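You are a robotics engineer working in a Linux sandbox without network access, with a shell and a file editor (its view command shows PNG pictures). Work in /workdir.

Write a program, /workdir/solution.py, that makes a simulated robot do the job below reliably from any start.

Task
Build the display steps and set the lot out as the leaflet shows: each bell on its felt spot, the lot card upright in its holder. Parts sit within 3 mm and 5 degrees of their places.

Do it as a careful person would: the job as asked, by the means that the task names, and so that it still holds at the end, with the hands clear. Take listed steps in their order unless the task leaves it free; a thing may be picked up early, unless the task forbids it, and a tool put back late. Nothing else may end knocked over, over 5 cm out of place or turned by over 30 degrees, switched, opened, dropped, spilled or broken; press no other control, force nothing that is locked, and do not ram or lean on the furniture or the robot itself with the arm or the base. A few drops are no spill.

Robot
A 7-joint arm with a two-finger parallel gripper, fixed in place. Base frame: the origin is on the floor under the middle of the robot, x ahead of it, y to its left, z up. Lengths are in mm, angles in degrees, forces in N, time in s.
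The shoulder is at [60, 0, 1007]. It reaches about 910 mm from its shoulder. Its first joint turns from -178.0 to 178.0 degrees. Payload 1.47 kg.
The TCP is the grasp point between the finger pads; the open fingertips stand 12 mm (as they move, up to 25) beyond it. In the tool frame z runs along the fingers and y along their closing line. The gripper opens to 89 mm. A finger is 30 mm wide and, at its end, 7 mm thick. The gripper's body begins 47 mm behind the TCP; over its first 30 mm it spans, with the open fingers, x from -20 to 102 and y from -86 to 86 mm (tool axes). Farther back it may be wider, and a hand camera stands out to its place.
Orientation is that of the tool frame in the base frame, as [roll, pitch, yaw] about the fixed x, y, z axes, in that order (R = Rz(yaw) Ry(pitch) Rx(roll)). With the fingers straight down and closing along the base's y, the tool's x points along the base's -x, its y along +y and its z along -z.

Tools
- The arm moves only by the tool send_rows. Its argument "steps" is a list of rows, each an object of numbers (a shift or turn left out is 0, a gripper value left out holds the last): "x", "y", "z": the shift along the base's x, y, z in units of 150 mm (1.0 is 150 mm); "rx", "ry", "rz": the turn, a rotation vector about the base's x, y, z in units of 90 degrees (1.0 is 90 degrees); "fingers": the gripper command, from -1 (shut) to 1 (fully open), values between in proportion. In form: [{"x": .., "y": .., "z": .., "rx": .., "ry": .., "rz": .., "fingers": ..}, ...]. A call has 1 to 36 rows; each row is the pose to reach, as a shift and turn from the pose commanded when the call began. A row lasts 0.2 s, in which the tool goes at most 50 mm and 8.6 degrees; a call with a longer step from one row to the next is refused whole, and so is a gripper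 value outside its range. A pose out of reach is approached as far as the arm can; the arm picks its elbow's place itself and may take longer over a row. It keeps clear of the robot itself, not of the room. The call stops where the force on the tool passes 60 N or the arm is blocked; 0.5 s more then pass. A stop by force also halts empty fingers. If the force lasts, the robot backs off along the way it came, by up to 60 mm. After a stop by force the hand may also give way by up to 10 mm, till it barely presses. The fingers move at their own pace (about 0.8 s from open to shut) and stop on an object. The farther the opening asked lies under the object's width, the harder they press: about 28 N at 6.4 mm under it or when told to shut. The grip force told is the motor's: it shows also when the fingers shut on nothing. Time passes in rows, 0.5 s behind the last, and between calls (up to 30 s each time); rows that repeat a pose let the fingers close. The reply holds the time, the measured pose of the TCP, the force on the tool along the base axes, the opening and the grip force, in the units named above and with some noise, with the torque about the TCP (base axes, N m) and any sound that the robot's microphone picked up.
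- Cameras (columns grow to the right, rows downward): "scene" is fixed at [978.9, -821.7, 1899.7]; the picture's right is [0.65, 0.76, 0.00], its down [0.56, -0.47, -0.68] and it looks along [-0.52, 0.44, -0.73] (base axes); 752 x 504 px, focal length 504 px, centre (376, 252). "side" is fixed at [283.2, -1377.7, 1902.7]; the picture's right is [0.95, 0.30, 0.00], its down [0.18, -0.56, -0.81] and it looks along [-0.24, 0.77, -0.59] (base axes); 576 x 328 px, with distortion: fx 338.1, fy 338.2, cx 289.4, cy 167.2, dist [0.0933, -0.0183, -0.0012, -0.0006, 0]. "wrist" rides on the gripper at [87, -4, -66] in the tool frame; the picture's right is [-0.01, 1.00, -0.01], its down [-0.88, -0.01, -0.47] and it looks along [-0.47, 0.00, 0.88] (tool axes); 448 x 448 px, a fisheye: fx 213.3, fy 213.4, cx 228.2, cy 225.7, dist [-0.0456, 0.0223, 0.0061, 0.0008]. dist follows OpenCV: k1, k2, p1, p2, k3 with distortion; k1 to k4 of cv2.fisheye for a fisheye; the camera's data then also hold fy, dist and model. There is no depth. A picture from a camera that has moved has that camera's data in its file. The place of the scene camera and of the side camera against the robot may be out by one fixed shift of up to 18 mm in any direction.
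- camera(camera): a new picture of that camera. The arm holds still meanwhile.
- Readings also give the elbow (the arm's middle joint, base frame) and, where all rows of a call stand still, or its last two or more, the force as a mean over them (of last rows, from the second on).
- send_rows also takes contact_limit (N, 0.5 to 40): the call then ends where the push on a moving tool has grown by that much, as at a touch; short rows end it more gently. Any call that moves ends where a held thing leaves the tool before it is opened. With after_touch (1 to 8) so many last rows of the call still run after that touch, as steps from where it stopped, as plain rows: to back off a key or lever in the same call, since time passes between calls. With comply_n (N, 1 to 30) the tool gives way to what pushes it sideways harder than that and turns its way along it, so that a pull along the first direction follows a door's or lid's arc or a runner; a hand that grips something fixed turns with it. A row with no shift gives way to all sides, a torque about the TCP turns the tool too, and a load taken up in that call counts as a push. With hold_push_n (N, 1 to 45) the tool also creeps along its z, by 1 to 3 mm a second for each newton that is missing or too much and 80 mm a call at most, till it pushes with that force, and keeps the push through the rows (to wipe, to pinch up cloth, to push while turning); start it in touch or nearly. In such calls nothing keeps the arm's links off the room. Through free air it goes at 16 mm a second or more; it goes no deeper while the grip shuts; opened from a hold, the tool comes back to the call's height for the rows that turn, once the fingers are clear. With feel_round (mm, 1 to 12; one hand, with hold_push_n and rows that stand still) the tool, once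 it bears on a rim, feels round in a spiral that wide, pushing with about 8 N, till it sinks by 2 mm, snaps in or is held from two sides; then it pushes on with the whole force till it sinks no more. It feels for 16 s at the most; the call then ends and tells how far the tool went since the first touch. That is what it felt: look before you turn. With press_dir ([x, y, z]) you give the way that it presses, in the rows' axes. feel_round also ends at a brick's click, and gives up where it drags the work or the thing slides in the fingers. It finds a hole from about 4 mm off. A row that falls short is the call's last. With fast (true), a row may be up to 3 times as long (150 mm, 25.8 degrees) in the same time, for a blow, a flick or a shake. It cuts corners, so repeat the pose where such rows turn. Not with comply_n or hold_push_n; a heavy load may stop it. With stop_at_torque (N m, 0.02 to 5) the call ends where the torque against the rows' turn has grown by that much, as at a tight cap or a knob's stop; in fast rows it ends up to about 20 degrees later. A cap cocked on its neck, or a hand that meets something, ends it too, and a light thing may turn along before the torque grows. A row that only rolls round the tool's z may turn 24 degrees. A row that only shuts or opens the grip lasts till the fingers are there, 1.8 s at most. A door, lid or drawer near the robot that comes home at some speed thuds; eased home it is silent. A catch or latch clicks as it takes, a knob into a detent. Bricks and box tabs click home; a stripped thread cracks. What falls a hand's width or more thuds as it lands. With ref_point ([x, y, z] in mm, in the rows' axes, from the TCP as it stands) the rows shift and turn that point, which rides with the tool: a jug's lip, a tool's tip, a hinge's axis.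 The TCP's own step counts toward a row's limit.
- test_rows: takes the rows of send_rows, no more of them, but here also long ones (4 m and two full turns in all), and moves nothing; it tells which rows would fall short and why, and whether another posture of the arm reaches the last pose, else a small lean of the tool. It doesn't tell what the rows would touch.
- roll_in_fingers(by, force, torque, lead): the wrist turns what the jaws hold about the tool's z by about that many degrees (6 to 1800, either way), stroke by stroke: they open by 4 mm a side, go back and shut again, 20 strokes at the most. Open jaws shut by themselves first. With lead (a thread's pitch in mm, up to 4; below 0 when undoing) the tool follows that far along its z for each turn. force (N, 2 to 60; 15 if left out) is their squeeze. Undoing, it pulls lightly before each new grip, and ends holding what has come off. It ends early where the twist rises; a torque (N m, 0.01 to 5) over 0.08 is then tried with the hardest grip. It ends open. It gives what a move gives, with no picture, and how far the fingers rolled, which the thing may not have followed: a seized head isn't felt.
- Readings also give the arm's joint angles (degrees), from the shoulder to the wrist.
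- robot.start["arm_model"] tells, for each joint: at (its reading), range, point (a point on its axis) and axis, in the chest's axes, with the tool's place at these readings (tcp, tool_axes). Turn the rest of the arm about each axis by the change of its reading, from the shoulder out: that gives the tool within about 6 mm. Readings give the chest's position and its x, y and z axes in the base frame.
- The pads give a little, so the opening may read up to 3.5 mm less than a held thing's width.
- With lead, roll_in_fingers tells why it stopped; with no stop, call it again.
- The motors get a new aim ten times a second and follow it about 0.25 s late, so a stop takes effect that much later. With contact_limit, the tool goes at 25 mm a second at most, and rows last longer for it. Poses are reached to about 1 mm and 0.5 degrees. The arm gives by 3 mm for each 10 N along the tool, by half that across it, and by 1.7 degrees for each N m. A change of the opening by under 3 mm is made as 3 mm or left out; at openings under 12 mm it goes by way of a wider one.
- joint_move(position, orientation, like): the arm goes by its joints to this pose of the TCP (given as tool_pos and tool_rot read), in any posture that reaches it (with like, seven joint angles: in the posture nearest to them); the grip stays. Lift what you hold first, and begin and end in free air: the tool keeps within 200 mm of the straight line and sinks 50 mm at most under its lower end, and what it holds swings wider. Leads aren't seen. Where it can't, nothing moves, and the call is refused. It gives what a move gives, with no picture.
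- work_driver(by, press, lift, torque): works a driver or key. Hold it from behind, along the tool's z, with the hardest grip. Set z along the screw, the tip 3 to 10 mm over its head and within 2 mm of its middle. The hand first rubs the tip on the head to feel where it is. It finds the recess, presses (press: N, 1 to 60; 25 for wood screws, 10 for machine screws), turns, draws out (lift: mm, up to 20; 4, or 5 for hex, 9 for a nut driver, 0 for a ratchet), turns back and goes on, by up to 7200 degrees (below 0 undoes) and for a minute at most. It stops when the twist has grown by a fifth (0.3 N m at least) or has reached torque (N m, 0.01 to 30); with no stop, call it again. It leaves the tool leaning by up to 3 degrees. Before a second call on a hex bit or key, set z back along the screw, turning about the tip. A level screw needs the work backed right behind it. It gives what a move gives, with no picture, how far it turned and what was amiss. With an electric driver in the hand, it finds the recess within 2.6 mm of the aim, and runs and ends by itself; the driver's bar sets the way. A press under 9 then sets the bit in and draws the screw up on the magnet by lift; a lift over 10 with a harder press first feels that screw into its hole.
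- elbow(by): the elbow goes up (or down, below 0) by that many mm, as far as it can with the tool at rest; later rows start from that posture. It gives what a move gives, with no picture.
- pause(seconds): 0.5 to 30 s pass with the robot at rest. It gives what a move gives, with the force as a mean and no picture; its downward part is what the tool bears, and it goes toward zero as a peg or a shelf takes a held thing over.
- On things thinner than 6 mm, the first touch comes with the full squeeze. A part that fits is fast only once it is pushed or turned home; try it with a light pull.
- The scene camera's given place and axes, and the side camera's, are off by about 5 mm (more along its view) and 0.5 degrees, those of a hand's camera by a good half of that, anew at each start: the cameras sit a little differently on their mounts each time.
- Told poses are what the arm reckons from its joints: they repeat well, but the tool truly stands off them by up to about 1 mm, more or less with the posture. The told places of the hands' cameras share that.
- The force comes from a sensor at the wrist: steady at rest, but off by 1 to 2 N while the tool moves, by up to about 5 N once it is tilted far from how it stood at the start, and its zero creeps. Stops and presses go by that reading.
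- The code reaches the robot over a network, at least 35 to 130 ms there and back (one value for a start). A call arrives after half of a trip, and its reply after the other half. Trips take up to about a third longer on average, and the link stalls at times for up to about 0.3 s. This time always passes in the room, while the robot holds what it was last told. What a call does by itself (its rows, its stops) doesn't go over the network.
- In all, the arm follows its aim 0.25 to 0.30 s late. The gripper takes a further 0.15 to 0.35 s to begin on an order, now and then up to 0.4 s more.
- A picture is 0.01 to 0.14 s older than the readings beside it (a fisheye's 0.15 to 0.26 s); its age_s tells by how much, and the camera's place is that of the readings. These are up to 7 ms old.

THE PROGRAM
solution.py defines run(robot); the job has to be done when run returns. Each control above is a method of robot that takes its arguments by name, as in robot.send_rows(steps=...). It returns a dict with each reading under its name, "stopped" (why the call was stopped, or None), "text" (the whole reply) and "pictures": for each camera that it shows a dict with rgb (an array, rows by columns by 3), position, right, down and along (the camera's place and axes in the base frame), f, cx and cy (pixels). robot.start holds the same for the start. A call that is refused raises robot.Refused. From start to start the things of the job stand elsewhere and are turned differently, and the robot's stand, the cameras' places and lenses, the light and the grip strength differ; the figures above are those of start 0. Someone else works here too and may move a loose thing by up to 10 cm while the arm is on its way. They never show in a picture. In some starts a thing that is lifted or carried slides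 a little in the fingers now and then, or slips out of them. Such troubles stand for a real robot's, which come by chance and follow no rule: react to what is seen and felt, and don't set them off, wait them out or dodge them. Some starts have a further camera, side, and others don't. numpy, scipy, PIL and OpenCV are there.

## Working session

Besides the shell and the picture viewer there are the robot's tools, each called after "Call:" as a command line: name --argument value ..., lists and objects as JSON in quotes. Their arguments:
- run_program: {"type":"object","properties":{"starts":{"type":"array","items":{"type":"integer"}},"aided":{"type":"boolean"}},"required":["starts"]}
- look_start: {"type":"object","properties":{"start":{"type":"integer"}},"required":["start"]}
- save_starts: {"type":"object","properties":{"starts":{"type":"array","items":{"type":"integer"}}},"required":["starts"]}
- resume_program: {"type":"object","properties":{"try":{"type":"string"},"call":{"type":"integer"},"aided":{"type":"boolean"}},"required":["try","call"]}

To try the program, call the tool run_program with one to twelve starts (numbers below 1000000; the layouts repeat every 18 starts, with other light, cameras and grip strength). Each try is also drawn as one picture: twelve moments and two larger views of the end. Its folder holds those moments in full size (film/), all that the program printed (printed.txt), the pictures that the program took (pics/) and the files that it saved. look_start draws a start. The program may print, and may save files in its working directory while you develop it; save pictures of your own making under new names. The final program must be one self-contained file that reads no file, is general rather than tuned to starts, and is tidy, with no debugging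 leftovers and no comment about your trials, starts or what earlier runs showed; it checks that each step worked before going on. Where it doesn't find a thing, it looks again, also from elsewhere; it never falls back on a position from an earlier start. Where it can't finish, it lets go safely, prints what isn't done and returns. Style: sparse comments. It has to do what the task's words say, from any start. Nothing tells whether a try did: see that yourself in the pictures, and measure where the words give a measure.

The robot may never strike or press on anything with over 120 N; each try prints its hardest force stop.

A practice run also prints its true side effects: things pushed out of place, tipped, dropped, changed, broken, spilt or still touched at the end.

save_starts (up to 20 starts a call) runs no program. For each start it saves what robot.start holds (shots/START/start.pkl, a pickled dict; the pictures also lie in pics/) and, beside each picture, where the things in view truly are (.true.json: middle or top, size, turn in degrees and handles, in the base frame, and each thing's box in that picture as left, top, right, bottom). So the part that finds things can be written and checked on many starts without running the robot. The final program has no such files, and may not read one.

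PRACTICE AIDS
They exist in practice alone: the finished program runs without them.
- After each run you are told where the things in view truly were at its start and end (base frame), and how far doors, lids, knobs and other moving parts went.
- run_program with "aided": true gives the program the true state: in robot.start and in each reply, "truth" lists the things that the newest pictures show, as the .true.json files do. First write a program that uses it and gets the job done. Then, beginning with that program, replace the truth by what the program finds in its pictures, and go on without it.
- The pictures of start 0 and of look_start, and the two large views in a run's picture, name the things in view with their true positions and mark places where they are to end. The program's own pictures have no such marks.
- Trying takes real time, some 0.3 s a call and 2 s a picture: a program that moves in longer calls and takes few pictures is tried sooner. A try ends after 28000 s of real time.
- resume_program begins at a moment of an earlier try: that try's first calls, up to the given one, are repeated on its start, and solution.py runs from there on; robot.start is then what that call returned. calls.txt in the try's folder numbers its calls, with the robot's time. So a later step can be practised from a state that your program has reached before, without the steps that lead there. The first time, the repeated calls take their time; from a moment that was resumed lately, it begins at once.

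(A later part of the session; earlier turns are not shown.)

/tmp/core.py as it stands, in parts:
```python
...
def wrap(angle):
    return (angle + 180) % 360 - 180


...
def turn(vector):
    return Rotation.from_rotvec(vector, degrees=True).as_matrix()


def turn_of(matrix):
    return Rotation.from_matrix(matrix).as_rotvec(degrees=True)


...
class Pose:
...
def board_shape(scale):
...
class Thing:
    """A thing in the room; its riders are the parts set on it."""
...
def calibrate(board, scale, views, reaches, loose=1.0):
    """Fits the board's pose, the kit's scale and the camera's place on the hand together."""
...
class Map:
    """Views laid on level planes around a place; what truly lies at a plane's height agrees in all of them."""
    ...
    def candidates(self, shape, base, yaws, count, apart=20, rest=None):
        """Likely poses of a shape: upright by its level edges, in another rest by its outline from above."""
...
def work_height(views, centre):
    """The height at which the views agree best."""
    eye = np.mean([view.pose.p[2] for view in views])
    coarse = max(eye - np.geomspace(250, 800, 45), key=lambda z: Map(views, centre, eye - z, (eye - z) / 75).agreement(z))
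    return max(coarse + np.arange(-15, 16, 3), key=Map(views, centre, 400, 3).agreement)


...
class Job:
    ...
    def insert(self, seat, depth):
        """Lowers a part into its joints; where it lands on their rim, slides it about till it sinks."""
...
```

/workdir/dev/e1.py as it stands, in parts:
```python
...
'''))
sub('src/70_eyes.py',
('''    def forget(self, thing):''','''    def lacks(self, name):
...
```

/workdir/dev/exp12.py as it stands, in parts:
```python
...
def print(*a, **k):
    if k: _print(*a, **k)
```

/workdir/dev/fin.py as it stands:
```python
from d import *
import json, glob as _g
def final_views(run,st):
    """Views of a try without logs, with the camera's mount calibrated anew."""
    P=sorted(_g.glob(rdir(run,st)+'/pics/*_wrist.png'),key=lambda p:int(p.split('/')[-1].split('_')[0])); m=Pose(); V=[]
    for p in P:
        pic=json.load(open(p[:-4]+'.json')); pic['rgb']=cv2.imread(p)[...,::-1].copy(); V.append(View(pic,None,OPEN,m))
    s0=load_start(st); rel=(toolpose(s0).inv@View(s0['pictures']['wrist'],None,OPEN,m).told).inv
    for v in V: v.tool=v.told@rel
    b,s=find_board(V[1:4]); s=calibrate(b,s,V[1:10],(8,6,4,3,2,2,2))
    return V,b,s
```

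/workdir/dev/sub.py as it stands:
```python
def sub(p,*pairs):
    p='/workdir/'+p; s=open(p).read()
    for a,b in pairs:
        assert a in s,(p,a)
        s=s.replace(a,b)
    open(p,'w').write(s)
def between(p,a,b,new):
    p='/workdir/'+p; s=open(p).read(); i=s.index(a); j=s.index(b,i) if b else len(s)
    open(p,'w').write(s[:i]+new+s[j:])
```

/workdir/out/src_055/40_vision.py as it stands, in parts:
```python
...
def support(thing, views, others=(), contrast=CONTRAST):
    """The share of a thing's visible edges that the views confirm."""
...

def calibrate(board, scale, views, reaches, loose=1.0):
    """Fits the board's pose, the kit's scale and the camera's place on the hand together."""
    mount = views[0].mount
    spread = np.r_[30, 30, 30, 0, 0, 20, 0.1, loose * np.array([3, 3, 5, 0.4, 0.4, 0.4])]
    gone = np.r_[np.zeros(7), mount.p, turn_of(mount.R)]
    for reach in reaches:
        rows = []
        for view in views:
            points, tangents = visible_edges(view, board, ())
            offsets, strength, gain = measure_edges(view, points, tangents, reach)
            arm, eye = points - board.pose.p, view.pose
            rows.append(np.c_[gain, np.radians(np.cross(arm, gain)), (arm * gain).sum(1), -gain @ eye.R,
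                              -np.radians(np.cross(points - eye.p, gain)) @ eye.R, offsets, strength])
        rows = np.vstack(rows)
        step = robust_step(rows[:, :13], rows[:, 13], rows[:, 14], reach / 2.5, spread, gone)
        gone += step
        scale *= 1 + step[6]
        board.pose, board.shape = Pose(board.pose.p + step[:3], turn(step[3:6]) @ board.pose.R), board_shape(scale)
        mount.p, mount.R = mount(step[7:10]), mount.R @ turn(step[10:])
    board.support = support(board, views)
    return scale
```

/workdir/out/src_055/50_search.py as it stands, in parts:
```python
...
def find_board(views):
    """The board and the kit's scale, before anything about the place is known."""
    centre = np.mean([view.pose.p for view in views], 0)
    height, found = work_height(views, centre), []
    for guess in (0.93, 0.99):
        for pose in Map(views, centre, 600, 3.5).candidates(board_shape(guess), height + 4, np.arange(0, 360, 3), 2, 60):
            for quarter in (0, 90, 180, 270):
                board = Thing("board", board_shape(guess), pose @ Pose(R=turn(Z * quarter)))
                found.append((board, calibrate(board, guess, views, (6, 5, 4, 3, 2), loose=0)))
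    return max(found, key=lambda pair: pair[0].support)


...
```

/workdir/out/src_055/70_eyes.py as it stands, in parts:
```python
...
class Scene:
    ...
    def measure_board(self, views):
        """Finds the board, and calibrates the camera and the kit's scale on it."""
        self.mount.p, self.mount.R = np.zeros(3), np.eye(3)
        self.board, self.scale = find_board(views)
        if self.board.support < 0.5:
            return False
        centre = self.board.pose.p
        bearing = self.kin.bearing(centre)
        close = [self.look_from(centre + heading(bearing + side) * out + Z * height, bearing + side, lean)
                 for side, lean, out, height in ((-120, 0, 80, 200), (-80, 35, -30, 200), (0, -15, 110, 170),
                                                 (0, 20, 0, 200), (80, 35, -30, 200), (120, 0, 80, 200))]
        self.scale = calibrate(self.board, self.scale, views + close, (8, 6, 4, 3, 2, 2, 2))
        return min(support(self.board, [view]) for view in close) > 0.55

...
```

```bash
cd /workdir/dev; cat > c53.py <<'E'
from fin import *
from multiprocessing import Pool
W=(24,20,16,12,8,6,4,3,2,2,2)
def cands(views,loose):
    m=views[0].mount; m.p,m.R=np.zeros(3),np.eye(3)
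    centre = np.mean([view.pose.p for view in views], 0)
    height, found = work_height(views, centre), []
    for guess in (0.93, 0.99):
        m.p,m.R=np.zeros(3),np.eye(3)
        for pose in Map(views, centre, 600, 3.5).candidates(board_shape(guess), height + 4, np.arange(0, 360, 3), 2, 60):
            for quarter in (0, 90, 180, 270):
                m.p,m.R=np.zeros(3),np.eye(3)
                board = Thing("board", board_shape(guess), pose @ Pose(R=turn(Z * quarter)))
                calibrate(board, guess, views, (6, 5, 4, 3, 2), loose=loose); found.append(board)
    return found,height
def one(a):
    run,st=a
    V,b,s=final_views(run,st); V=V[1:10]; m=V[0].mount
    s=calibrate(b,s,V,W); told=[v.pose for v in V]; bp=b.pose.p.copy()
    out='%d'%st
    rng=np.random.default_rng(st)
    for k in (5,8,11):
        d=rng.normal(size=2); d/=np.linalg.norm(d)
        e=Pose(np.r_[d*k,rng.normal()*k],turn(rng.normal(size=3)*k/12))
        for v,t in zip(V,told): v.told=t@e
        out+=' | %d r%.1f'%(k,np.abs(turn_of(e.R)).max())
        for loose in (0,1):
            F,h=cands(V[:3],loose); ok=[np.linalg.norm(c.pose.p-bp)<60 and abs(wrap(c.pose.yaw-b.pose.yaw))<10 for c in F]
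            out+=' %.2f/%.2f'%(max([c.support for c,o in zip(F,ok) if o],default=0),max([c.support for c,o in zip(F,ok) if not o],default=0))
        out+=' h%+d'%(h-bp[2])
    return out
for o in Pool(2).imap(one,[(55,k) for k in range(126,136) if k!=133]+[(49,k) for k in (116,118,119,120,121,122,123)]): print(o)
E
python3 c53.py
```

```text
126 | 5 r0.6 0.71/0.53 0.90/0.59 h-8 | 8 r1.5 0.62/0.54 0.91/0.58 h-15 | 11 r1.4 0.72/0.49 0.90/0.49 h-3
127 | 5 r0.7 0.56/0.45 0.79/0.46 h-8 | 8 r0.5 0.61/0.47 0.79/0.50 h-5 | 11 r1.2 0.54/0.44 0.81/0.52 h+4
128 | 5 r0.6 0.65/0.47 0.83/0.52 h-6 | 8 r1.2 0.66/0.45 0.83/0.49 h+3 | 11 r1.1 0.62/0.50 0.82/0.56 h-2
129 | 5 r0.2 0.73/0.54 0.81/0.55 h-10 | 8 r1.2 0.60/0.48 0.81/0.52 h-8 | 11 r2.3 0.53/0.50 0.57/0.51 h-35
130 | 5 r0.6 0.76/0.51 0.82/0.51 h+6 | 8 r0.4 0.79/0.55 0.82/0.54 h+12 | 11 r1.2 0.68/0.47 0.82/0.54 h+14
131 | 5 r0.8 0.68/0.52 0.81/0.56 h+4 | 8 r0.9 0.68/0.52 0.81/0.56 h+2 | 11 r2.3 0.74/0.54 0.80/0.55 h-42
132 | 5 r0.5 0.61/0.50 0.83/0.57 h+5 | 8 r1.2 0.77/0.57 0.83/0.57 h-6 | 11 r1.1 0.82/0.57 0.84/0.58 h+25
134 | 5 r0.4 0.66/0.52 0.83/0.54 h-1 | 8 r1.0 0.75/0.51 0.85/0.53 h-7 | 11 r1.0 0.61/0.48 0.82/0.53 h-3
135 | 5 r1.1 0.48/0.48 0.83/0.48 h+14 | 8 r1.2 0.70/0.54 0.84/0.57 h-25 | 11 r2.3 0.53/0.45 0.59/0.51 h-13
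116 | 5 r0.7 0.53/0.48 0.80/0.50 h+3 | 8 r0.9 0.48/0.42 0.80/0.46 h+0 | 11 r0.7 0.48/0.49 0.80/0.50 h+0
118 | 5 r0.8 0.80/0.51 0.85/0.51 h+7 | 8 r0.9 0.53/0.47 0.85/0.56 h-6 | 11 r1.3 0.71/0.48 0.84/0.54 h+26
119 | 5 r0.1 0.83/0.51 0.87/0.55 h+5 | 8 r0.9 0.65/0.51 0.86/0.53 h-10 | 11 r0.8 0.74/0.50 0.86/0.50 h+12
120 | 5 r0.7 0.67/0.48 0.84/0.49 h+3 | 8 r0.8 0.61/0.47 0.85/0.52 h+9 | 11 r1.4 0.68/0.49 0.82/0.50 h-14
121 | 5 r0.6 0.73/0.47 0.84/0.49 h-1 | 8 r0.5 0.83/0.47 0.83/0.48 h-18 | 11 r2.0 0.48/0.35 0.83/0.39 h-11
122 | 5 r0.4 0.65/0.50 0.81/0.56 h-6 | 8 r0.2 0.72/0.52 0.81/0.55 h-4 | 11 r2.0 0.48/0.50 0.51/0.49 h+16
123 | 5 r0.4 0.74/0.51 0.79/0.53 h-6 | 8 r1.0 0.77/0.53 0.79/0.52 h+9 | 11 r1.4 0.54/0.46 0.78/0.47 h-33
```

```bash
cd /workdir; cat > /tmp/e.py <<'E'
import sys; sys.path.insert(0,'/workdir/dev')
from sub import *
sub('src/40_vision.py',('def calibrate(board, scale, views, reaches, loose=1.0):','def calibrate(board, scale, views, reaches):'),
('''    spread = np.r_[30, 30, 30, 0, 0, 20, 0.1, loose * np.array([3, 3, 5, 0.4, 0.4, 0.4])]
    gone = np.r_[np.zeros(7), mount.p, turn_of(mount.R)]
''','''    mount.p, mount.R = np.zeros(3), np.eye(3)
    spread, gone = (30, 30, 30, 0, 0, 20, 0.1, 3, 3, 5, 0.4, 0.4, 0.4), np.zeros(13)
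'''))
between('src/50_search.py','    height, found = work_height(views, centre), []','    return max(found, key=lambda pair','''    area, height, found = Map(views, centre, 600, 3.5), work_height(views, centre), []
    guesses = [(scale, pose) for scale in (0.93, 0.99)
               for pose in area.candidates(board_shape(scale), height + 4, np.arange(0, 360, 3), 2, 60)]
    for (scale, pose), quarter in itertools.product(guesses, (0, 90, 180, 270)):
        board = Thing("board", board_shape(scale), pose @ Pose(R=turn(Z * quarter)))
        found.append((board, calibrate(board, scale, views, (6, 5, 4, 3, 2))))
''')
sub('src/70_eyes.py',('views + close, (8, 6, 4, 3, 2, 2, 2))','views + close, (24, 20, 16, 12, 8, 6, 4, 3, 2, 2, 2))'))
sub('dev/fin.py',('(8,6,4,3,2,2,2)','(24,20,16,12,8,6,4,3,2,2,2)'))
E
python3 /tmp/e.py; cd dev; cat > c52.py <<'E'
from fin import *
from multiprocessing import Pool
import os
W=(24,20,16,12,8,6,4,3,2,2,2)
def one(a):
    run,st=a
    V,b,s=final_views(run,st); V=V[1:10]; m=V[0].mount
    told=[v.pose for v in V]; bp=b.pose.p.copy()
    out='%d %s %.0f %.2f |'%(st,bp.round(0),b.pose.yaw,min(support(b,[v]) for v in V[3:]))
    rng=np.random.default_rng(st)
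    for k in (5,8):
        d=rng.normal(size=2); d/=np.linalg.norm(d)
        e=Pose(np.r_[d*k,rng.normal()*k],turn(rng.normal(size=3)*k/12))
        for v,t in zip(V,told): v.told=t@e
        m.p,m.R=np.zeros(3),np.eye(3); c,s0=find_board(V[:3]); out+=' %d:(%.2f)'%(k,c.support)
        calibrate(c,s0,V,W)
        out+=' %.1f'%np.linalg.norm(c.pose.p-bp)
    return out
for o in Pool(2).imap(one,[(55,k) for k in range(126,136)]+[(49,k) for k in range(116,126)]+[(39,k) for k in range(106,116) if os.path.exists(f'/workdir/shots/{k}')]): print(o)
E
python3 c52.py
```

```text
126 [505. 211. 755.] -148 0.89 | 5:(0.90) 0.0 8:(0.91) 0.0
127 [580.  92. 761.] -68 0.83 | 5:(0.79) 0.0 8:(0.79) 0.0
128 [529. 221. 763.] 169 0.83 | 5:(0.83) 0.0 8:(0.83) 0.0
129 [456. 368. 755.] -97 0.86 | 5:(0.81) 0.0 8:(0.80) 0.0
130 [487. 148. 754.] 59 0.85 | 5:(0.82) 0.0 8:(0.82) 0.0
131 [477. 245. 749.] 123 0.85 | 5:(0.81) 0.0 8:(0.81) 0.0
132 [372. 304. 747.] 11 0.85 | 5:(0.83) 0.0 8:(0.83) 0.0
133 [477. 209. 763.] 29 0.03 | 5:(0.82) 0.0 8:(0.80) 0.0
134 [516. 159. 754.] 36 0.82 | 5:(0.83) 0.0 8:(0.85) 0.0
135 [528. 132. 750.] 46 0.86 | 5:(0.83) 0.0 8:(0.83) 0.0
116 [516. 159. 754.] 36 0.84 | 5:(0.80) 0.0 8:(0.80) 0.0
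117 [529. 132. 750.] 46 0.86 | 5:(0.85) 0.0 8:(0.85) 0.0
118 [547.  83. 761.] -170 0.87 | 5:(0.85) 0.0 8:(0.85) 0.0
119 [434. 351. 757.] -23 0.85 | 5:(0.87) 0.0 8:(0.86) 0.0
120 [435. 165. 764.] -125 0.86 | 5:(0.84) 0.0 8:(0.85) 0.0
121 [532. 233. 760.] -147 0.86 | 5:(0.84) 0.0 8:(0.83) 0.0
122 [482. 296. 746.] 141 0.86 | 5:(0.81) 0.0 8:(0.81) 0.0
123 [531. 159. 761.] 77 0.78 | 5:(0.79) 0.0 8:(0.79) 0.0
124 [449. 230. 763.] -131 0.04 | 5:(0.81) 0.0 8:(0.82) 0.0
125 [483. 278. 749.] 157 0.87 | 5:(0.86) 0.0 8:(0.86) 0.0
106 [449. 229. 762.] -131 0.87 | 5:(0.86) 0.0 8:(0.86) 0.0
107 [483. 278. 749.] 157 0.86 | 5:(0.81) 0.0 8:(0.81) 0.0
108 [505. 211. 755.] -148 0.91 | 5:(0.90) 0.0 8:(0.90) 0.0
109 [581.  91. 759.] -68 0.78 | 5:(0.85) 0.0 8:(0.86) 0.0
110 [529. 221. 764.] 170 0.77 | 5:(0.78) 0.0 8:(0.77) 0.0
111 [456. 367. 755.] -97 0.87 | 5:(0.84) 0.0 8:(0.84) 0.0
112 [486. 148. 754.] 59 0.85 | 5:(0.84) 0.0 8:(0.84) 0.0
113 [476. 246. 749.] 123 0.81 | 5:(0.78) 0.0 8:(0.78) 0.0
114 [372. 303. 747.] 11 0.88 | 5:(0.87) 0.0 8:(0.90) 0.0
115 [477. 209. 763.] 29 0.82 | 5:(0.84) 0.0 8:(0.83) 0.0
```

```bash
cd /workdir; python3 - <<'E'
import sys; sys.path.insert(0,'/workdir/dev')
from sub import *
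sub('src/70_eyes.py',('if self.board.support < 0.5:','if self.board.support < 0.62:'))
E
./build.sh final; python3 dev/lint.py; rm -rf out/src_056; cp -r src out/src_056; md5sum solution.py
```

```text
unused local seen_from focal
1857 lines
e3d438b1a44d98b4ec2a589079f3e1b1  solution.py
```

Call:
run_program --starts '[135,136,137,138,139,140,141,142,143,144,145]'

```text
start 135: the program ran to its end; ended at 855 s after 652 calls; force stops 0; side effects: none; picture: runs/057_start135/film.png
truly, at the start (base frame, mm): display board middle [528.0, 132.0, 748.0], turned 46.0 degrees; stepped cheek middle [784.0, -62.0, 796.0], turned -145.0 degrees; stepped cheek middle [821.0, -37.0, 796.0], turned -145.0 degrees; slotted brace middle [374.0, 516.0, 764.0], turned 148.0 degrees; display tread middle [263.0, 355.0, 753.0], turned 148.0 degrees; display tread middle [306.0, 416.0, 753.0], turned 148.0 degrees; display tread middle [351.0, 473.0, 753.0], turned 143.0 degrees; brass knob bell middle [777.0, -188.0, 762.0], turned -63.0 degrees; nickel knob bell middle [663.0, -73.0, 762.0], turned -8.0 degrees; copper knob bell middle [615.0, -60.0, 762.0], turned -147.0 degrees; blue enamel bell middle [690.0, -32.0, 770.0], turned -109.0 degrees; red enamel bell middle [674.0, -176.0, 770.0], turned 70.0 degrees; green enamel bell middle [641.0, -112.0, 770.0], turned 134.0 degrees; tall nickel bell middle [728.0, -146.0, 780.0], turned 87.0 degrees; tall copper bell middle [732.0, -76.0, 780.0], turned -139.0 degrees; tall brass bell middle [714.0, -227.0, 780.0], turned -9.0 degrees
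truly, at the end (base frame, mm): display board middle [529.0, 132.0, 748.0], turned 46.0 degrees; stepped cheek middle [460.0, 91.0, 794.0], turned 46.0 degrees; stepped cheek middle [569.0, 202.0, 794.0], turned 46.0 degrees; slotted brace middle [466.0, 193.0, 816.0], turned 46.0 degrees; display tread middle [552.0, 111.0, 780.0], turned 45.0 degrees; display tread middle [515.0, 146.0, 812.0], turned 46.0 degrees; display tread middle [477.0, 182.0, 843.0], turned 46.0 degrees; brass knob bell middle [518.0, 75.0, 805.0], turned 58.0 degrees; nickel knob bell middle [550.0, 110.0, 805.0], turned -52.0 degrees; copper knob bell middle [585.0, 145.0, 805.0], turned 169.0 degrees; blue enamel bell middle [481.0, 112.0, 845.0], turned -139.0 degrees; red enamel bell middle [514.0, 147.0, 845.0], turned 37.0 degrees; green enamel bell middle [547.0, 181.0, 845.0], turned 59.0 degrees; tall nickel bell middle [444.0, 147.0, 887.0], turned 118.0 degrees; tall copper bell middle [478.0, 182.0, 887.0], turned -109.0 degrees; tall brass bell middle [510.0, 217.0, 887.0], turned 37.0 degrees
The steps are built and the lot is set out.

start 136: the program ran to its end; ended at 885 s after 673 calls; force stops 0; side effects: none; picture: runs/057_start136/film.png
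truly, at the start (base frame, mm): display board middle [547.0, 83.0, 758.0], turned -170.0 degrees; stepped cheek middle [793.0, -125.0, 809.0], turned -153.0 degrees; stepped cheek middle [835.0, -103.0, 809.0], turned -153.0 degrees; slotted brace middle [513.0, 472.0, 775.0], turned 109.0 degrees; display tread middle [323.0, 411.0, 763.0], turned 109.0 degrees; display tread middle [387.0, 427.0, 763.0], turned 109.0 degrees; display tread middle [457.0, 453.0, 763.0], turned 110.0 degrees; brass knob bell middle [665.0, -218.0, 773.0], turned 124.0 degrees; nickel knob bell middle [715.0, -193.0, 773.0], turned -113.0 degrees; copper knob bell middle [639.0, -148.0, 773.0], turned 107.0 degrees; blue enamel bell middle [776.0, -222.0, 782.0], turned -94.0 degrees; red enamel bell middle [695.0, -121.0, 782.0], turned -134.0 degrees; green enamel bell middle [617.0, -88.0, 782.0], turned -90.0 degrees; tall nickel bell middle [709.0, -54.0, 792.0], turned 94.0 degrees; tall copper bell middle [759.0, -140.0, 792.0], turned -141.0 degrees; tall brass bell middle [699.0, -261.0, 792.0], turned -124.0 degrees
truly, at the end (base frame, mm): display board middle [547.0, 83.0, 758.0], turned -169.0 degrees; stepped cheek middle [632.0, 76.0, 807.0], turned -170.0 degrees; stepped cheek middle [470.0, 47.0, 807.0], turned -170.0 degrees; slotted brace middle [563.0, -8.0, 830.0], turned 10.0 degrees; display tread middle [541.0, 115.0, 793.0], turned 11.0 degrees; display tread middle [551.0, 61.0, 826.0], turned 11.0 degrees; display tread middle [561.0, 9.0, 859.0], turned 10.0 degrees; brass knob bell middle [591.0, 125.0, 819.0], turned -120.0 degrees; nickel knob bell middle [541.0, 115.0, 819.0], turned 2.0 degrees; copper knob bell middle [491.0, 106.0, 819.0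], turned -137.0 degrees; blue enamel bell middle [601.0, 71.0, 861.0], turned -158.0 degrees; red enamel bell middle [551.0, 62.0, 861.0], turned -19.0 degrees; green enamel bell middle [501.0, 52.0, 861.0], turned 70.0 degrees; tall nickel bell middle [611.0, 18.0, 905.0], turned 105.0 degrees; tall copper bell middle [562.0, 8.0, 905.0], turned -130.0 degrees; tall brass bell middle [511.0, -2.0, 905.0], turned -113.0 degrees
The steps are built and the lot is set out.

start 137: the program ran to its end; ended at 905 s after 639 calls; force stops 0; side effects: none; picture: runs/057_start137/film.png
truly, at the start (base frame, mm): display board middle [435.0, 352.0, 755.0], turned -23.0 degrees; stepped cheek middle [736.0, 273.0, 808.0], turned -123.0 degrees; stepped cheek middle [761.0, 313.0, 808.0], turned -123.0 degrees; slotted brace middle [241.0, 675.0, 773.0], turned 154.0 degrees; display tread middle [147.0, 495.0, 761.0], turned 157.0 degrees; display tread middle [179.0, 561.0, 761.0], turned 154.0 degrees; display tread middle [212.0, 627.0, 761.0], turned 154.0 degrees; brass knob bell middle [616.0, 154.0, 770.0], turned 133.0 degrees; nickel knob bell middle [687.0, 135.0, 770.0], turned 128.0 degrees; copper knob bell middle [620.0, 215.0, 770.0], turned -143.0 degrees; blue enamel bell middle [773.0, 194.0, 780.0], turned -139.0 degrees; red enamel bell middle [734.0, 83.0, 780.0], turned 61.0 degrees; green enamel bell middle [566.0, 184.0, 780.0], turned -154.0 degrees; tall nickel bell middle [632.0, 266.0, 790.0], turned 81.0 degrees; tall copper bell middle [701.0, 250.0, 790.0], turned 103.0 degrees; tall brass bell middle [713.0, 183.0, 790.0], turned 17.0 degrees
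truly, at the end (base frame, mm): display board middle [435.0, 352.0, 755.0], turned -23.0 degrees; stepped cheek middle [366.0, 405.0, 806.0], turned -23.0 degrees; stepped cheek middle [520.0, 340.0, 806.0], turned -23.0 degrees; slotted brace middle [470.0, 438.0, 829.0], turned -23.0 degrees; display tread middle [422.0, 321.0, 791.0], turned -22.0 degrees; display tread middle [443.0, 372.0, 825.0], turned -22.0 degrees; display tread middle [465.0, 424.0, 858.0], turned -22.0 degrees; brass knob bell middle [374.0, 340.0, 817.0], turned 6.0 degrees; nickel knob bell middle [422.0, 322.0, 817.0], turned 1.0 degrees; copper knob bell middle [470.0, 302.0, 817.0], turned 89.0 degrees; blue enamel bell middle [395.0, 392.0, 860.0], turned -102.0 degrees; red enamel bell middle [444.0, 373.0, 860.0], turned -52.0 degrees; green enamel bell middle [492.0, 353.0, 860.0], turned 78.0 degrees; tall nickel bell middle [416.0, 444.0, 905.0], turned 104.0 degrees; tall copper bell middle [464.0, 424.0, 905.0], turned 96.0 degrees; tall brass bell middle [512.0, 403.0, 905.0], turned 9.0 degrees
The steps are built and the lot is set out.

start 138: the program ran to its end; ended at 895 s after 666 calls; force stops 0; side effects: none; picture: runs/057_start138/film.png
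truly, at the start (base frame, mm): display board middle [435.0, 165.0, 761.0], turned -125.0 degrees; stepped cheek middle [687.0, -1.0, 812.0], turned -132.0 degrees; stepped cheek middle [718.0, 34.0, 812.0], turned -132.0 degrees; slotted brace middle [382.0, 506.0, 778.0], turned 108.0 degrees; display tread middle [195.0, 449.0, 767.0], turned -69.0 degrees; display tread middle [262.0, 471.0, 767.0], turned 108.0 degrees; display tread middle [338.0, 490.0, 767.0], turned 107.0 degrees; brass knob bell middle [667.0, -55.0, 776.0], turned 113.0 degrees; nickel knob bell middle [526.0, -71.0, 776.0], turned -158.0 degrees; copper knob bell middle [666.0, -169.0, 776.0], turned -22.0 degrees; blue enamel bell middle [558.0, -104.0, 785.0], turned -69.0 degrees; red enamel bell middle [579.0, -29.0, 785.0], turned 63.0 degrees; green enamel bell middle [725.0, -92.0, 785.0], turned -42.0 degrees; tall nickel bell middle [620.0, -150.0, 795.0], turned 166.0 degrees; tall copper bell middle [656.0, -104.0, 795.0], turned 112.0 degrees; tall brass bell middle [569.0, 27.0, 795.0], turned 145.0 degrees
truly, at the end (base frame, mm): display board middle [435.0, 165.0, 761.0], turned -125.0 degrees; stepped cheek middle [499.0, 219.0, 810.0], turned -125.0 degrees; stepped cheek middle [407.0, 87.0, 810.0], turned -125.0 degrees; slotted brace middle [509.0, 113.0, 832.0], turned 55.0 degrees; display tread middle [409.0, 184.0, 795.0], turned -125.0 degrees; display tread middle [453.0, 154.0, 828.0], turned 55.0 degrees; display tread middle [497.0, 122.0, 861.0], turned 56.0 degrees; brass knob bell middle [438.0, 224.0, 821.0], turned -109.0 degrees; nickel knob bell middle [410.0, 183.0, 821.0], turned 2.0 degrees; copper knob bell middle [381.0, 142.0, 821.0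], turned 138.0 degrees; blue enamel bell middle [481.0, 193.0, 863.0], turned 107.0 degrees; red enamel bell middle [454.0, 152.0, 863.0], turned -152.0 degrees; green enamel bell middle [426.0, 111.0, 863.0], turned 118.0 degrees; tall nickel bell middle [525.0, 163.0, 905.0], turned -169.0 degrees; tall copper bell middle [497.0, 122.0, 905.0], turned 152.0 degrees; tall brass bell middle [468.0, 81.0, 905.0], turned 170.0 degrees
The steps are built and the lot is set out.

start 139: the program ran to its end; ended at 921 s after 705 calls; force stops 0; side effects: none; picture: runs/057_start139/film.png
truly, at the start (base frame, mm): display board middle [532.0, 232.0, 758.0], turned -147.0 degrees; stepped cheek middle [783.0, 71.0, 809.0], turned -123.0 degrees; stepped cheek middle [809.0, 111.0, 809.0], turned -123.0 degrees; slotted brace middle [427.0, 616.0, 775.0], turned 127.0 degrees; display tread middle [265.0, 498.0, 763.0], turned 127.0 degrees; display tread middle [333.0, 533.0, 763.0], turned 127.0 degrees; display tread middle [384.0, 594.0, 763.0], turned 129.0 degrees; brass knob bell middle [637.0, -26.0, 773.0], turned -43.0 degrees; nickel knob bell middle [669.0, -58.0, 773.0], turned 22.0 degrees; copper knob bell middle [689.0, 27.0, 773.0], turned 38.0 degrees; blue enamel bell middle [728.0, -87.0, 782.0], turned -152.0 degrees; red enamel bell middle [784.0, -131.0, 782.0], turned 166.0 degrees; green enamel bell middle [773.0, -24.0, 782.0], turned -21.0 degrees; tall nickel bell middle [823.0, -27.0, 792.0], turned 163.0 degrees; tall copper bell middle [743.0, 43.0, 792.0], turned 86.0 degrees; tall brass bell middle [678.0, 82.0, 792.0], turned 10.0 degrees
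truly, at the end (base frame, mm): display board middle [509.0, 293.0, 758.0], turned -147.0 degrees; stepped cheek middle [590.0, 320.0, 807.0], turned -147.0 degrees; stepped cheek middle [451.0, 231.0, 807.0], turned -147.0 degrees; slotted brace middle [557.0, 215.0, 830.0], turned 33.0 degrees; display tread middle [491.0, 322.0, 793.0], turned 33.0 degrees; display tread middle [521.0, 275.0, 826.0], turned 33.0 degrees; display tread middle [550.0, 229.0, 860.0], turned 33.0 degrees; brass knob bell middle [533.0, 349.0, 819.0], turned 125.0 degrees; nickel knob bell middle [492.0, 320.0, 819.0], turned 139.0 degrees; copper knob bell middle [448.0, 294.0, 819.0], turned 161.0 degrees; blue enamel bell middle [564.0, 303.0, 861.0], turned -29.0 degrees; red enamel bell middle [520.0, 276.0, 861.0], turned 124.0 degrees; green enamel bell middle [478.0, 248.0, 861.0], turned 102.0 degrees; tall nickel bell middle [592.0, 256.0, 905.0], turned -164.0 degrees; tall copper bell middle [550.0, 230.0, 905.0], turned 101.0 degrees; tall brass bell middle [507.0, 201.0, 905.0], turned 12.0 degrees
Setting the tread: the part slipped out of the fingers.
The steps are built and the lot is set out.

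start 140: the program ran to its end; ended at 848 s after 646 calls; force stops 0; side effects: none; picture: runs/057_start140/film.png
truly, at the start (base frame, mm): display board middle [483.0, 297.0, 743.0], turned 140.0 degrees; stepped cheek middle [735.0, 132.0, 794.0], turned -121.0 degrees; stepped cheek middle [759.0, 172.0, 794.0], turned -121.0 degrees; slotted brace middle [275.0, 589.0, 760.0], turned 147.0 degrees; display tread middle [172.0, 417.0, 748.0], turned -28.0 degrees; display tread middle [202.0, 485.0, 748.0], turned 147.0 degrees; display tread middle [241.0, 546.0, 748.0], turned 147.0 degrees; brass knob bell middle [732.0, 10.0, 757.0], turned -125.0 degrees; nickel knob bell middle [718.0, -50.0, 757.0], turned -104.0 degrees; copper knob bell middle [562.0, 49.0, 757.0], turned 46.0 degrees; blue enamel bell middle [682.0, -8.0, 767.0], turned 124.0 degrees; red enamel bell middle [645.0, 84.0, 767.0], turned -22.0 degrees; green enamel bell middle [621.0, 16.0, 767.0], turned 164.0 degrees; tall nickel bell middle [775.0, 36.0, 777.0], turned 52.0 degrees; tall copper bell middle [612.0, 126.0, 777.0], turned 128.0 degrees; tall brass bell middle [695.0, 62.0, 777.0], turned 130.0 degrees
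truly, at the end (base frame, mm): display board middle [483.0, 297.0, 743.0], turned 140.0 degrees; stepped cheek middle [532.0, 228.0, 792.0], turned 140.0 degrees; stepped cheek middle [406.0, 332.0, 792.0], turned 140.0 degrees; slotted brace middle [425.0, 226.0, 815.0], turned -40.0 degrees; display tread middle [504.0, 322.0, 777.0], turned 141.0 degrees; display tread middle [469.0, 280.0, 811.0], turned -40.0 degrees; display tread middle [434.0, 239.0, 844.0], turned -39.0 degrees; brass knob bell middle [542.0, 289.0, 803.0], turned -75.0 degrees; nickel knob bell middle [504.0, 323.0, 803.0], turned -54.0 degrees; copper knob bell middle [464.0, 355.0, 803.0], turned 96.0 degrees; blue enamel bell middle [508.0, 248.0, 846.0], turned 174.0 degrees; red enamel bell middle [469.0, 280.0, 846.0], turned 14.0 degrees; green enamel bell middle [430.0, 312.0, 846.0], turned -146.0 degrees; tall nickel bell middle [473.0, 206.0, 889.0], turned 75.0 degrees; tall copper bell middle [434.0, 238.0, 889.0], turned 104.0 degrees; tall brass bell middle [395.0, 271.0, 889.0], turned 121.0 degrees
The steps are built and the lot is set out.

start 141: the program ran to its end; ended at 998 s after 728 calls; force stops 0; side effects: none; picture: runs/057_start141/film.png
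truly, at the start (base frame, mm): display board middle [531.0, 158.0, 758.0], turned 77.0 degrees; stepped cheek middle [738.0, -46.0, 808.0], turned -128.0 degrees; stepped cheek middle [766.0, -10.0, 808.0], turned -128.0 degrees; slotted brace middle [398.0, 498.0, 774.0], turned 140.0 degrees; display tread middle [270.0, 352.0, 763.0], turned 140.0 degrees; display tread middle [315.0, 406.0, 763.0], turned -41.0 degrees; display tread middle [360.0, 460.0, 763.0], turned 140.0 degrees; brass knob bell middle [714.0, -127.0, 772.0], turned -75.0 degrees; nickel knob bell middle [554.0, -102.0, 772.0], turned -164.0 degrees; copper knob bell middle [728.0, -198.0, 772.0], turned 109.0 degrees; blue enamel bell middle [616.0, -99.0, 781.0], turned 136.0 degrees; red enamel bell middle [780.0, -149.0, 781.0], turned 85.0 degrees; green enamel bell middle [680.0, -181.0, 781.0], turned -39.0 degrees; tall nickel bell middle [635.0, -150.0, 791.0], turned 130.0 degrees; tall copper bell middle [629.0, -38.0, 791.0], turned 142.0 degrees; tall brass bell middle [687.0, -65.0, 791.0], turned 103.0 degrees
truly, at the end (base frame, mm): display board middle [533.0, 159.0, 758.0], turned 77.0 degrees; stepped cheek middle [495.0, 86.0, 806.0], turned 77.0 degrees; stepped cheek middle [531.0, 241.0, 806.0], turned 77.0 degrees; slotted brace middle [446.0, 179.0, 828.0], turned 77.0 degrees; display tread middle [565.0, 151.0, 791.0], turned 77.0 degrees; display tread middle [513.0, 164.0, 824.0], turned -103.0 degrees; display tread middle [461.0, 176.0, 856.0], turned 77.0 degrees; brass knob bell middle [553.0, 104.0, 817.0], turned -73.0 degrees; nickel knob bell middle [564.0, 152.0, 817.0], turned -161.0 degrees; copper knob bell middle [576.0, 200.0, 817.0],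 turned 111.0 degrees; blue enamel bell middle [501.0, 116.0, 858.0], turned 138.0 degrees; red enamel bell middle [513.0, 164.0, 858.0], turned -93.0 degrees; green enamel bell middle [524.0, 212.0, 858.0], turned -36.0 degrees; tall nickel bell middle [450.0, 128.0, 900.0], turned 162.0 degrees; tall copper bell middle [460.0, 175.0, 900.0], turned -171.0 degrees; tall brass bell middle [472.0, 223.0, 900.0], turned 150.0 degrees
Setting the nickel knob: the nickel knob is not where it was.
Setting the nickel knob: the nickel knob is not where it was.
The steps are built and the lot is set out.

start 142: the program ran to its end; ended at 865 s after 653 calls; force stops 0; side effects: none; picture: runs/057_start142/film.png
truly, at the start (base frame, mm): display board middle [449.0, 229.0, 760.0], turned -131.0 degrees; stepped cheek middle [745.0, 154.0, 809.0], turned -120.0 degrees; stepped cheek middle [767.0, 192.0, 809.0], turned -120.0 degrees; slotted brace middle [283.0, 594.0, 776.0], turned 141.0 degrees; display tread middle [175.0, 446.0, 765.0], turned 140.0 degrees; display tread middle [203.0, 504.0, 765.0], turned 141.0 degrees; display tread middle [246.0, 557.0, 765.0], turned 141.0 degrees; brass knob bell middle [656.0, 60.0, 774.0], turned -51.0 degrees; nickel knob bell middle [705.0, 19.0, 774.0], turned -135.0 degrees; copper knob bell middle [609.0, 73.0, 774.0], turned -58.0 degrees; blue enamel bell middle [643.0, 109.0, 783.0], turned -136.0 degrees; red enamel bell middle [701.0, 63.0, 783.0], turned 43.0 degrees; green enamel bell middle [756.0, -17.0, 783.0], turned -66.0 degrees; tall nickel bell middle [711.0, 112.0, 793.0], turned 30.0 degrees; tall copper bell middle [636.0, 177.0, 793.0], turned 62.0 degrees; tall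 brass bell middle [780.0, 65.0, 793.0], turned 172.0 degrees
truly, at the end (base frame, mm): display board middle [449.0, 229.0, 760.0], turned -131.0 degrees; stepped cheek middle [515.0, 275.0, 807.0], turned -131.0 degrees; stepped cheek middle [413.0, 157.0, 807.0], turned -131.0 degrees; slotted brace middle [515.0, 172.0, 828.0], turned 49.0 degrees; display tread middle [426.0, 250.0, 793.0], turned 49.0 degrees; display tread middle [465.0, 217.0, 825.0], turned 49.0 degrees; display tread middle [504.0, 183.0, 856.0], turned 49.0 degrees; brass knob bell middle [458.0, 287.0, 818.0], turned 88.0 degrees; nickel knob bell middle [426.0, 250.0, 818.0], turned 4.0 degrees; copper knob bell middle [394.0, 214.0, 818.0], turned 66.0 degrees; blue enamel bell middle [497.0, 252.0, 858.0], turned -12.0 degrees; red enamel bell middle [465.0, 216.0, 858.0], turned -178.0 degrees; green enamel bell middle [433.0, 180.0, 858.0], turned 73.0 degrees; tall nickel bell middle [534.0, 219.0, 899.0], turned 49.0 degrees; tall copper bell middle [502.0, 182.0, 899.0], turned 81.0 degrees; tall brass bell middle [472.0, 146.0, 899.0], turned -154.0 degrees
The steps are built and the lot is set out.

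start 143: the program ran to its end; ended at 873 s after 661 calls; force stops 0; side effects: none; picture: runs/057_start143/film.png
truly, at the start (base frame, mm): display board middle [483.0, 278.0, 747.0], turned 158.0 degrees; stepped cheek middle [736.0, 116.0, 796.0], turned -135.0 degrees; stepped cheek middle [768.0, 148.0, 796.0], turned -135.0 degrees; slotted brace middle [360.0, 634.0, 763.0], turned 128.0 degrees; display tread middle [205.0, 520.0, 752.0], turned 128.0 degrees; display tread middle [260.0, 562.0, 752.0], turned 128.0 degrees; display tread middle [315.0, 605.0, 752.0], turned 128.0 degrees; brass knob bell middle [767.0, 33.0, 761.0], turned 109.0 degrees; nickel knob bell middle [641.0, 77.0, 761.0], turned -58.0 degrees; copper knob bell middle [641.0, -9.0, 761.0], turned 134.0 degrees; blue enamel bell middle [602.0, 29.0, 770.0], turned -71.0 degrees; red enamel bell middle [578.0, 91.0, 770.0], turned 151.0 degrees; green enamel bell middle [680.0, -49.0, 770.0], turned 39.0 degrees; tall nickel bell middle [703.0, 39.0, 780.0], turned -46.0 degrees; tall copper bell middle [608.0, 136.0, 780.0], turned -174.0 degrees; tall brass bell middle [694.0, 104.0, 780.0], turned 104.0 degrees
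truly, at the end (base frame, mm): display board middle [483.0, 278.0, 747.0], turned 157.0 degrees; stepped cheek middle [548.0, 228.0, 794.0], turned 157.0 degrees; stepped cheek middle [402.0, 288.0, 794.0], turned 157.0 degrees; slotted brace middle [448.0, 195.0, 816.0], turned -23.0 degrees; display tread middle [496.0, 306.0, 780.0], turned -22.0 degrees; display tread middle [476.0, 258.0, 812.0], turned -23.0 degrees; display tread middle [455.0, 209.0, 845.0], turned -22.0 degrees; brass knob bell middle [541.0, 288.0, 805.0], turned 176.0 degrees; nickel knob bell middle [496.0, 306.0, 805.0], turned -6.0 degrees; copper knob bell middle [450.0, 326.0, 805.0], turned -159.0 degrees; blue enamel bell middle [520.0, 239.0, 846.0], turned -4.0 degrees; red enamel bell middle [475.0, 258.0, 846.0], turned -145.0 degrees; green enamel bell middle [430.0, 276.0, 846.0], turned 106.0 degrees; tall nickel bell middle [501.0, 190.0, 889.0], turned -24.0 degrees; tall copper bell middle [455.0, 209.0, 889.0], turned -163.0 degrees; tall brass bell middle [409.0, 228.0, 889.0], turned 96.0 degrees
Setting the red enamel: the red enamel is not where it was.
The steps are built and the lot is set out.

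start 144: the program ran to its end; ended at 898 s after 665 calls; force stops 0; side effects: none; picture: runs/057_start144/film.png
truly, at the start (base frame, mm): display board middle [505.0, 211.0, 752.0], turned -148.0 degrees; stepped cheek middle [794.0, 41.0, 803.0], turned -150.0 degrees; stepped cheek middle [835.0, 64.0, 803.0], turned -150.0 degrees; slotted brace middle [315.0, 554.0, 769.0], turned 130.0 degrees; display tread middle [160.0, 430.0, 757.0], turned 130.0 degrees; display tread middle [210.0, 480.0, 757.0], turned 129.0 degrees; display tread middle [270.0, 523.0, 757.0], turned 130.0 degrees; brass knob bell middle [654.0, -15.0, 767.0], turned 107.0 degrees; nickel knob bell middle [623.0, 27.0, 767.0], turned 78.0 degrees; copper knob bell middle [683.0, -66.0, 767.0], turned -21.0 degrees; blue enamel bell middle [726.0, -37.0, 776.0], turned 97.0 degrees; red enamel bell middle [755.0, 38.0, 776.0], turned -73.0 degrees; green enamel bell middle [672.0, 33.0, 776.0], turned -34.0 degrees; tall nickel bell middle [700.0, -128.0, 786.0], turned 88.0 degrees; tall copper bell middle [783.0, -91.0, 786.0], turned 37.0 degrees; tall brass bell middle [705.0, 86.0, 786.0], turned 81.0 degrees
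truly, at the end (base frame, mm): display board middle [505.0, 211.0, 752.0], turned -148.0 degrees; stepped cheek middle [586.0, 236.0, 801.0], turned -148.0 degrees; stepped cheek middle [447.0, 149.0, 801.0], turned -148.0 degrees; slotted brace middle [554.0, 133.0, 824.0], turned 32.0 degrees; display tread middle [489.0, 239.0, 787.0], turned 32.0 degrees; display tread middle [517.0, 193.0, 820.0], turned 32.0 degrees; display tread middle [545.0, 146.0, 853.0], turned 32.0 degrees; brass knob bell middle [531.0, 267.0, 812.0], turned -43.0 degrees; nickel knob bell middle [488.0, 239.0, 812.0], turned -160.0 degrees; copper knob bell middle [446.0, 212.0, 812.0], turned 101.0 degrees; blue enamel bell middle [559.0, 220.0, 855.0], turned -141.0 degrees; red enamel bell middle [517.0, 193.0, 855.0], turned 49.0 degrees; green enamel bell middle [474.0, 166.0, 855.0], turned 87.0 degrees; tall nickel bell middle [588.0, 172.0, 898.0], turned 120.0 degrees; tall copper bell middle [545.0, 147.0, 898.0], turned 54.0 degrees; tall brass bell middle [502.0, 120.0, 898.0], turned 83.0 degrees
Setting the brass knob: the fingers missed the brass knob.
The steps are built and the lot is set out.

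start 145: the program ran to its end; ended at 887 s after 650 calls; force stops 0; side effects: none; picture: runs/057_start145/film.png
truly, at the start (base frame, mm): display board middle [581.0, 91.0, 758.0], turned -68.0 degrees; stepped cheek middle [784.0, -128.0, 808.0], turned -156.0 degrees; stepped cheek middle [825.0, -109.0, 808.0], turned -156.0 degrees; slotted brace middle [465.0, 473.0, 775.0], turned 136.0 degrees; display tread middle [336.0, 340.0, 763.0], turned 137.0 degrees; display tread middle [376.0, 387.0, 763.0], turned 136.0 degrees; display tread middle [425.0, 438.0, 763.0], turned 133.0 degrees; brass knob bell middle [711.0, -200.0, 772.0], turned 66.0 degrees; nickel knob bell middle [605.0, -97.0, 772.0], turned 69.0 degrees; copper knob bell middle [668.0, -227.0, 772.0], turned -33.0 degrees; blue enamel bell middle [731.0, -141.0, 781.0], turned 35.0 degrees; red enamel bell middle [626.0, -149.0, 781.0], turned 137.0 degrees; green enamel bell middle [667.0, -126.0, 781.0], turned -34.0 degrees; tall nickel bell middle [705.0, -43.0, 791.0], turned -51.0 degrees; tall copper bell middle [698.0, -263.0, 791.0], turned 54.0 degrees; tall brass bell middle [785.0, -245.0, 791.0], turned -123.0 degrees
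truly, at the end (base frame, mm): display board middle [581.0, 91.0, 758.0], turned -68.0 degrees; stepped cheek middle [570.0, 173.0, 806.0], turned -68.0 degrees; stepped cheek middle [630.0, 25.0, 806.0], turned -68.0 degrees; slotted brace middle [663.0, 125.0, 828.0], turned -68.0 degrees; display tread middle [550.0, 80.0, 792.0], turned -68.0 degrees; display tread middle [599.0, 98.0, 824.0], turned -68.0 degrees; display tread middle [648.0, 119.0, 857.0], turned -68.0 degrees; brass knob bell middle [531.0, 125.0, 817.0], turned 103.0 degrees; nickel knob bell middle [551.0, 80.0, 817.0], turned -60.0 degrees; copper knob bell middle [570.0, 34.0, 817.0], turned -175.0 degrees; blue enamel bell middle [582.0, 145.0, 858.0], turned -75.0 degrees; red enamel bell middle [600.0, 100.0, 858.0], turned -20.0 degrees; green enamel bell middle [618.0, 54.0, 858.0], turned -177.0 degrees; tall nickel bell middle [630.0, 165.0, 901.0], turned 16.0 degrees; tall copper bell middle [649.0, 120.0, 901.0], turned 31.0 degrees; tall brass bell middle [667.0, 74.0, 901.0], turned -161.0 degrees
The steps are built and the lot is set out.
```

Call:
save_starts --starts '[136,137,138,139,140,141,142,143,144,145]'

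```text
shots/136: start.pkl, pics/000_scene.true.json, pics/000_wrist.true.json, pics/000_side.true.json
shots/137: start.pkl, pics/000_scene.true.json, pics/000_wrist.true.json, pics/000_side.true.json
shots/138: start.pkl, pics/000_scene.true.json, pics/000_wrist.true.json, pics/000_side.true.json
shots/139: start.pkl, pics/000_scene.true.json, pics/000_wrist.true.json, pics/000_side.true.json
shots/140: start.pkl, pics/000_scene.true.json, pics/000_wrist.true.json, pics/000_side.true.json
shots/141: start.pkl, pics/000_scene.true.json, pics/000_wrist.true.json, pics/000_side.true.json
shots/142: start.pkl, pics/000_scene.true.json, pics/000_wrist.true.json, pics/000_side.true.json
shots/143: start.pkl, pics/000_scene.true.json, pics/000_wrist.true.json, pics/000_side.true.json
shots/144: start.pkl, pics/000_scene.true.json, pics/000_wrist.true.json, pics/000_side.true.json
shots/145: start.pkl, pics/000_scene.true.json, pics/000_wrist.true.json, pics/000_side.true.json
```

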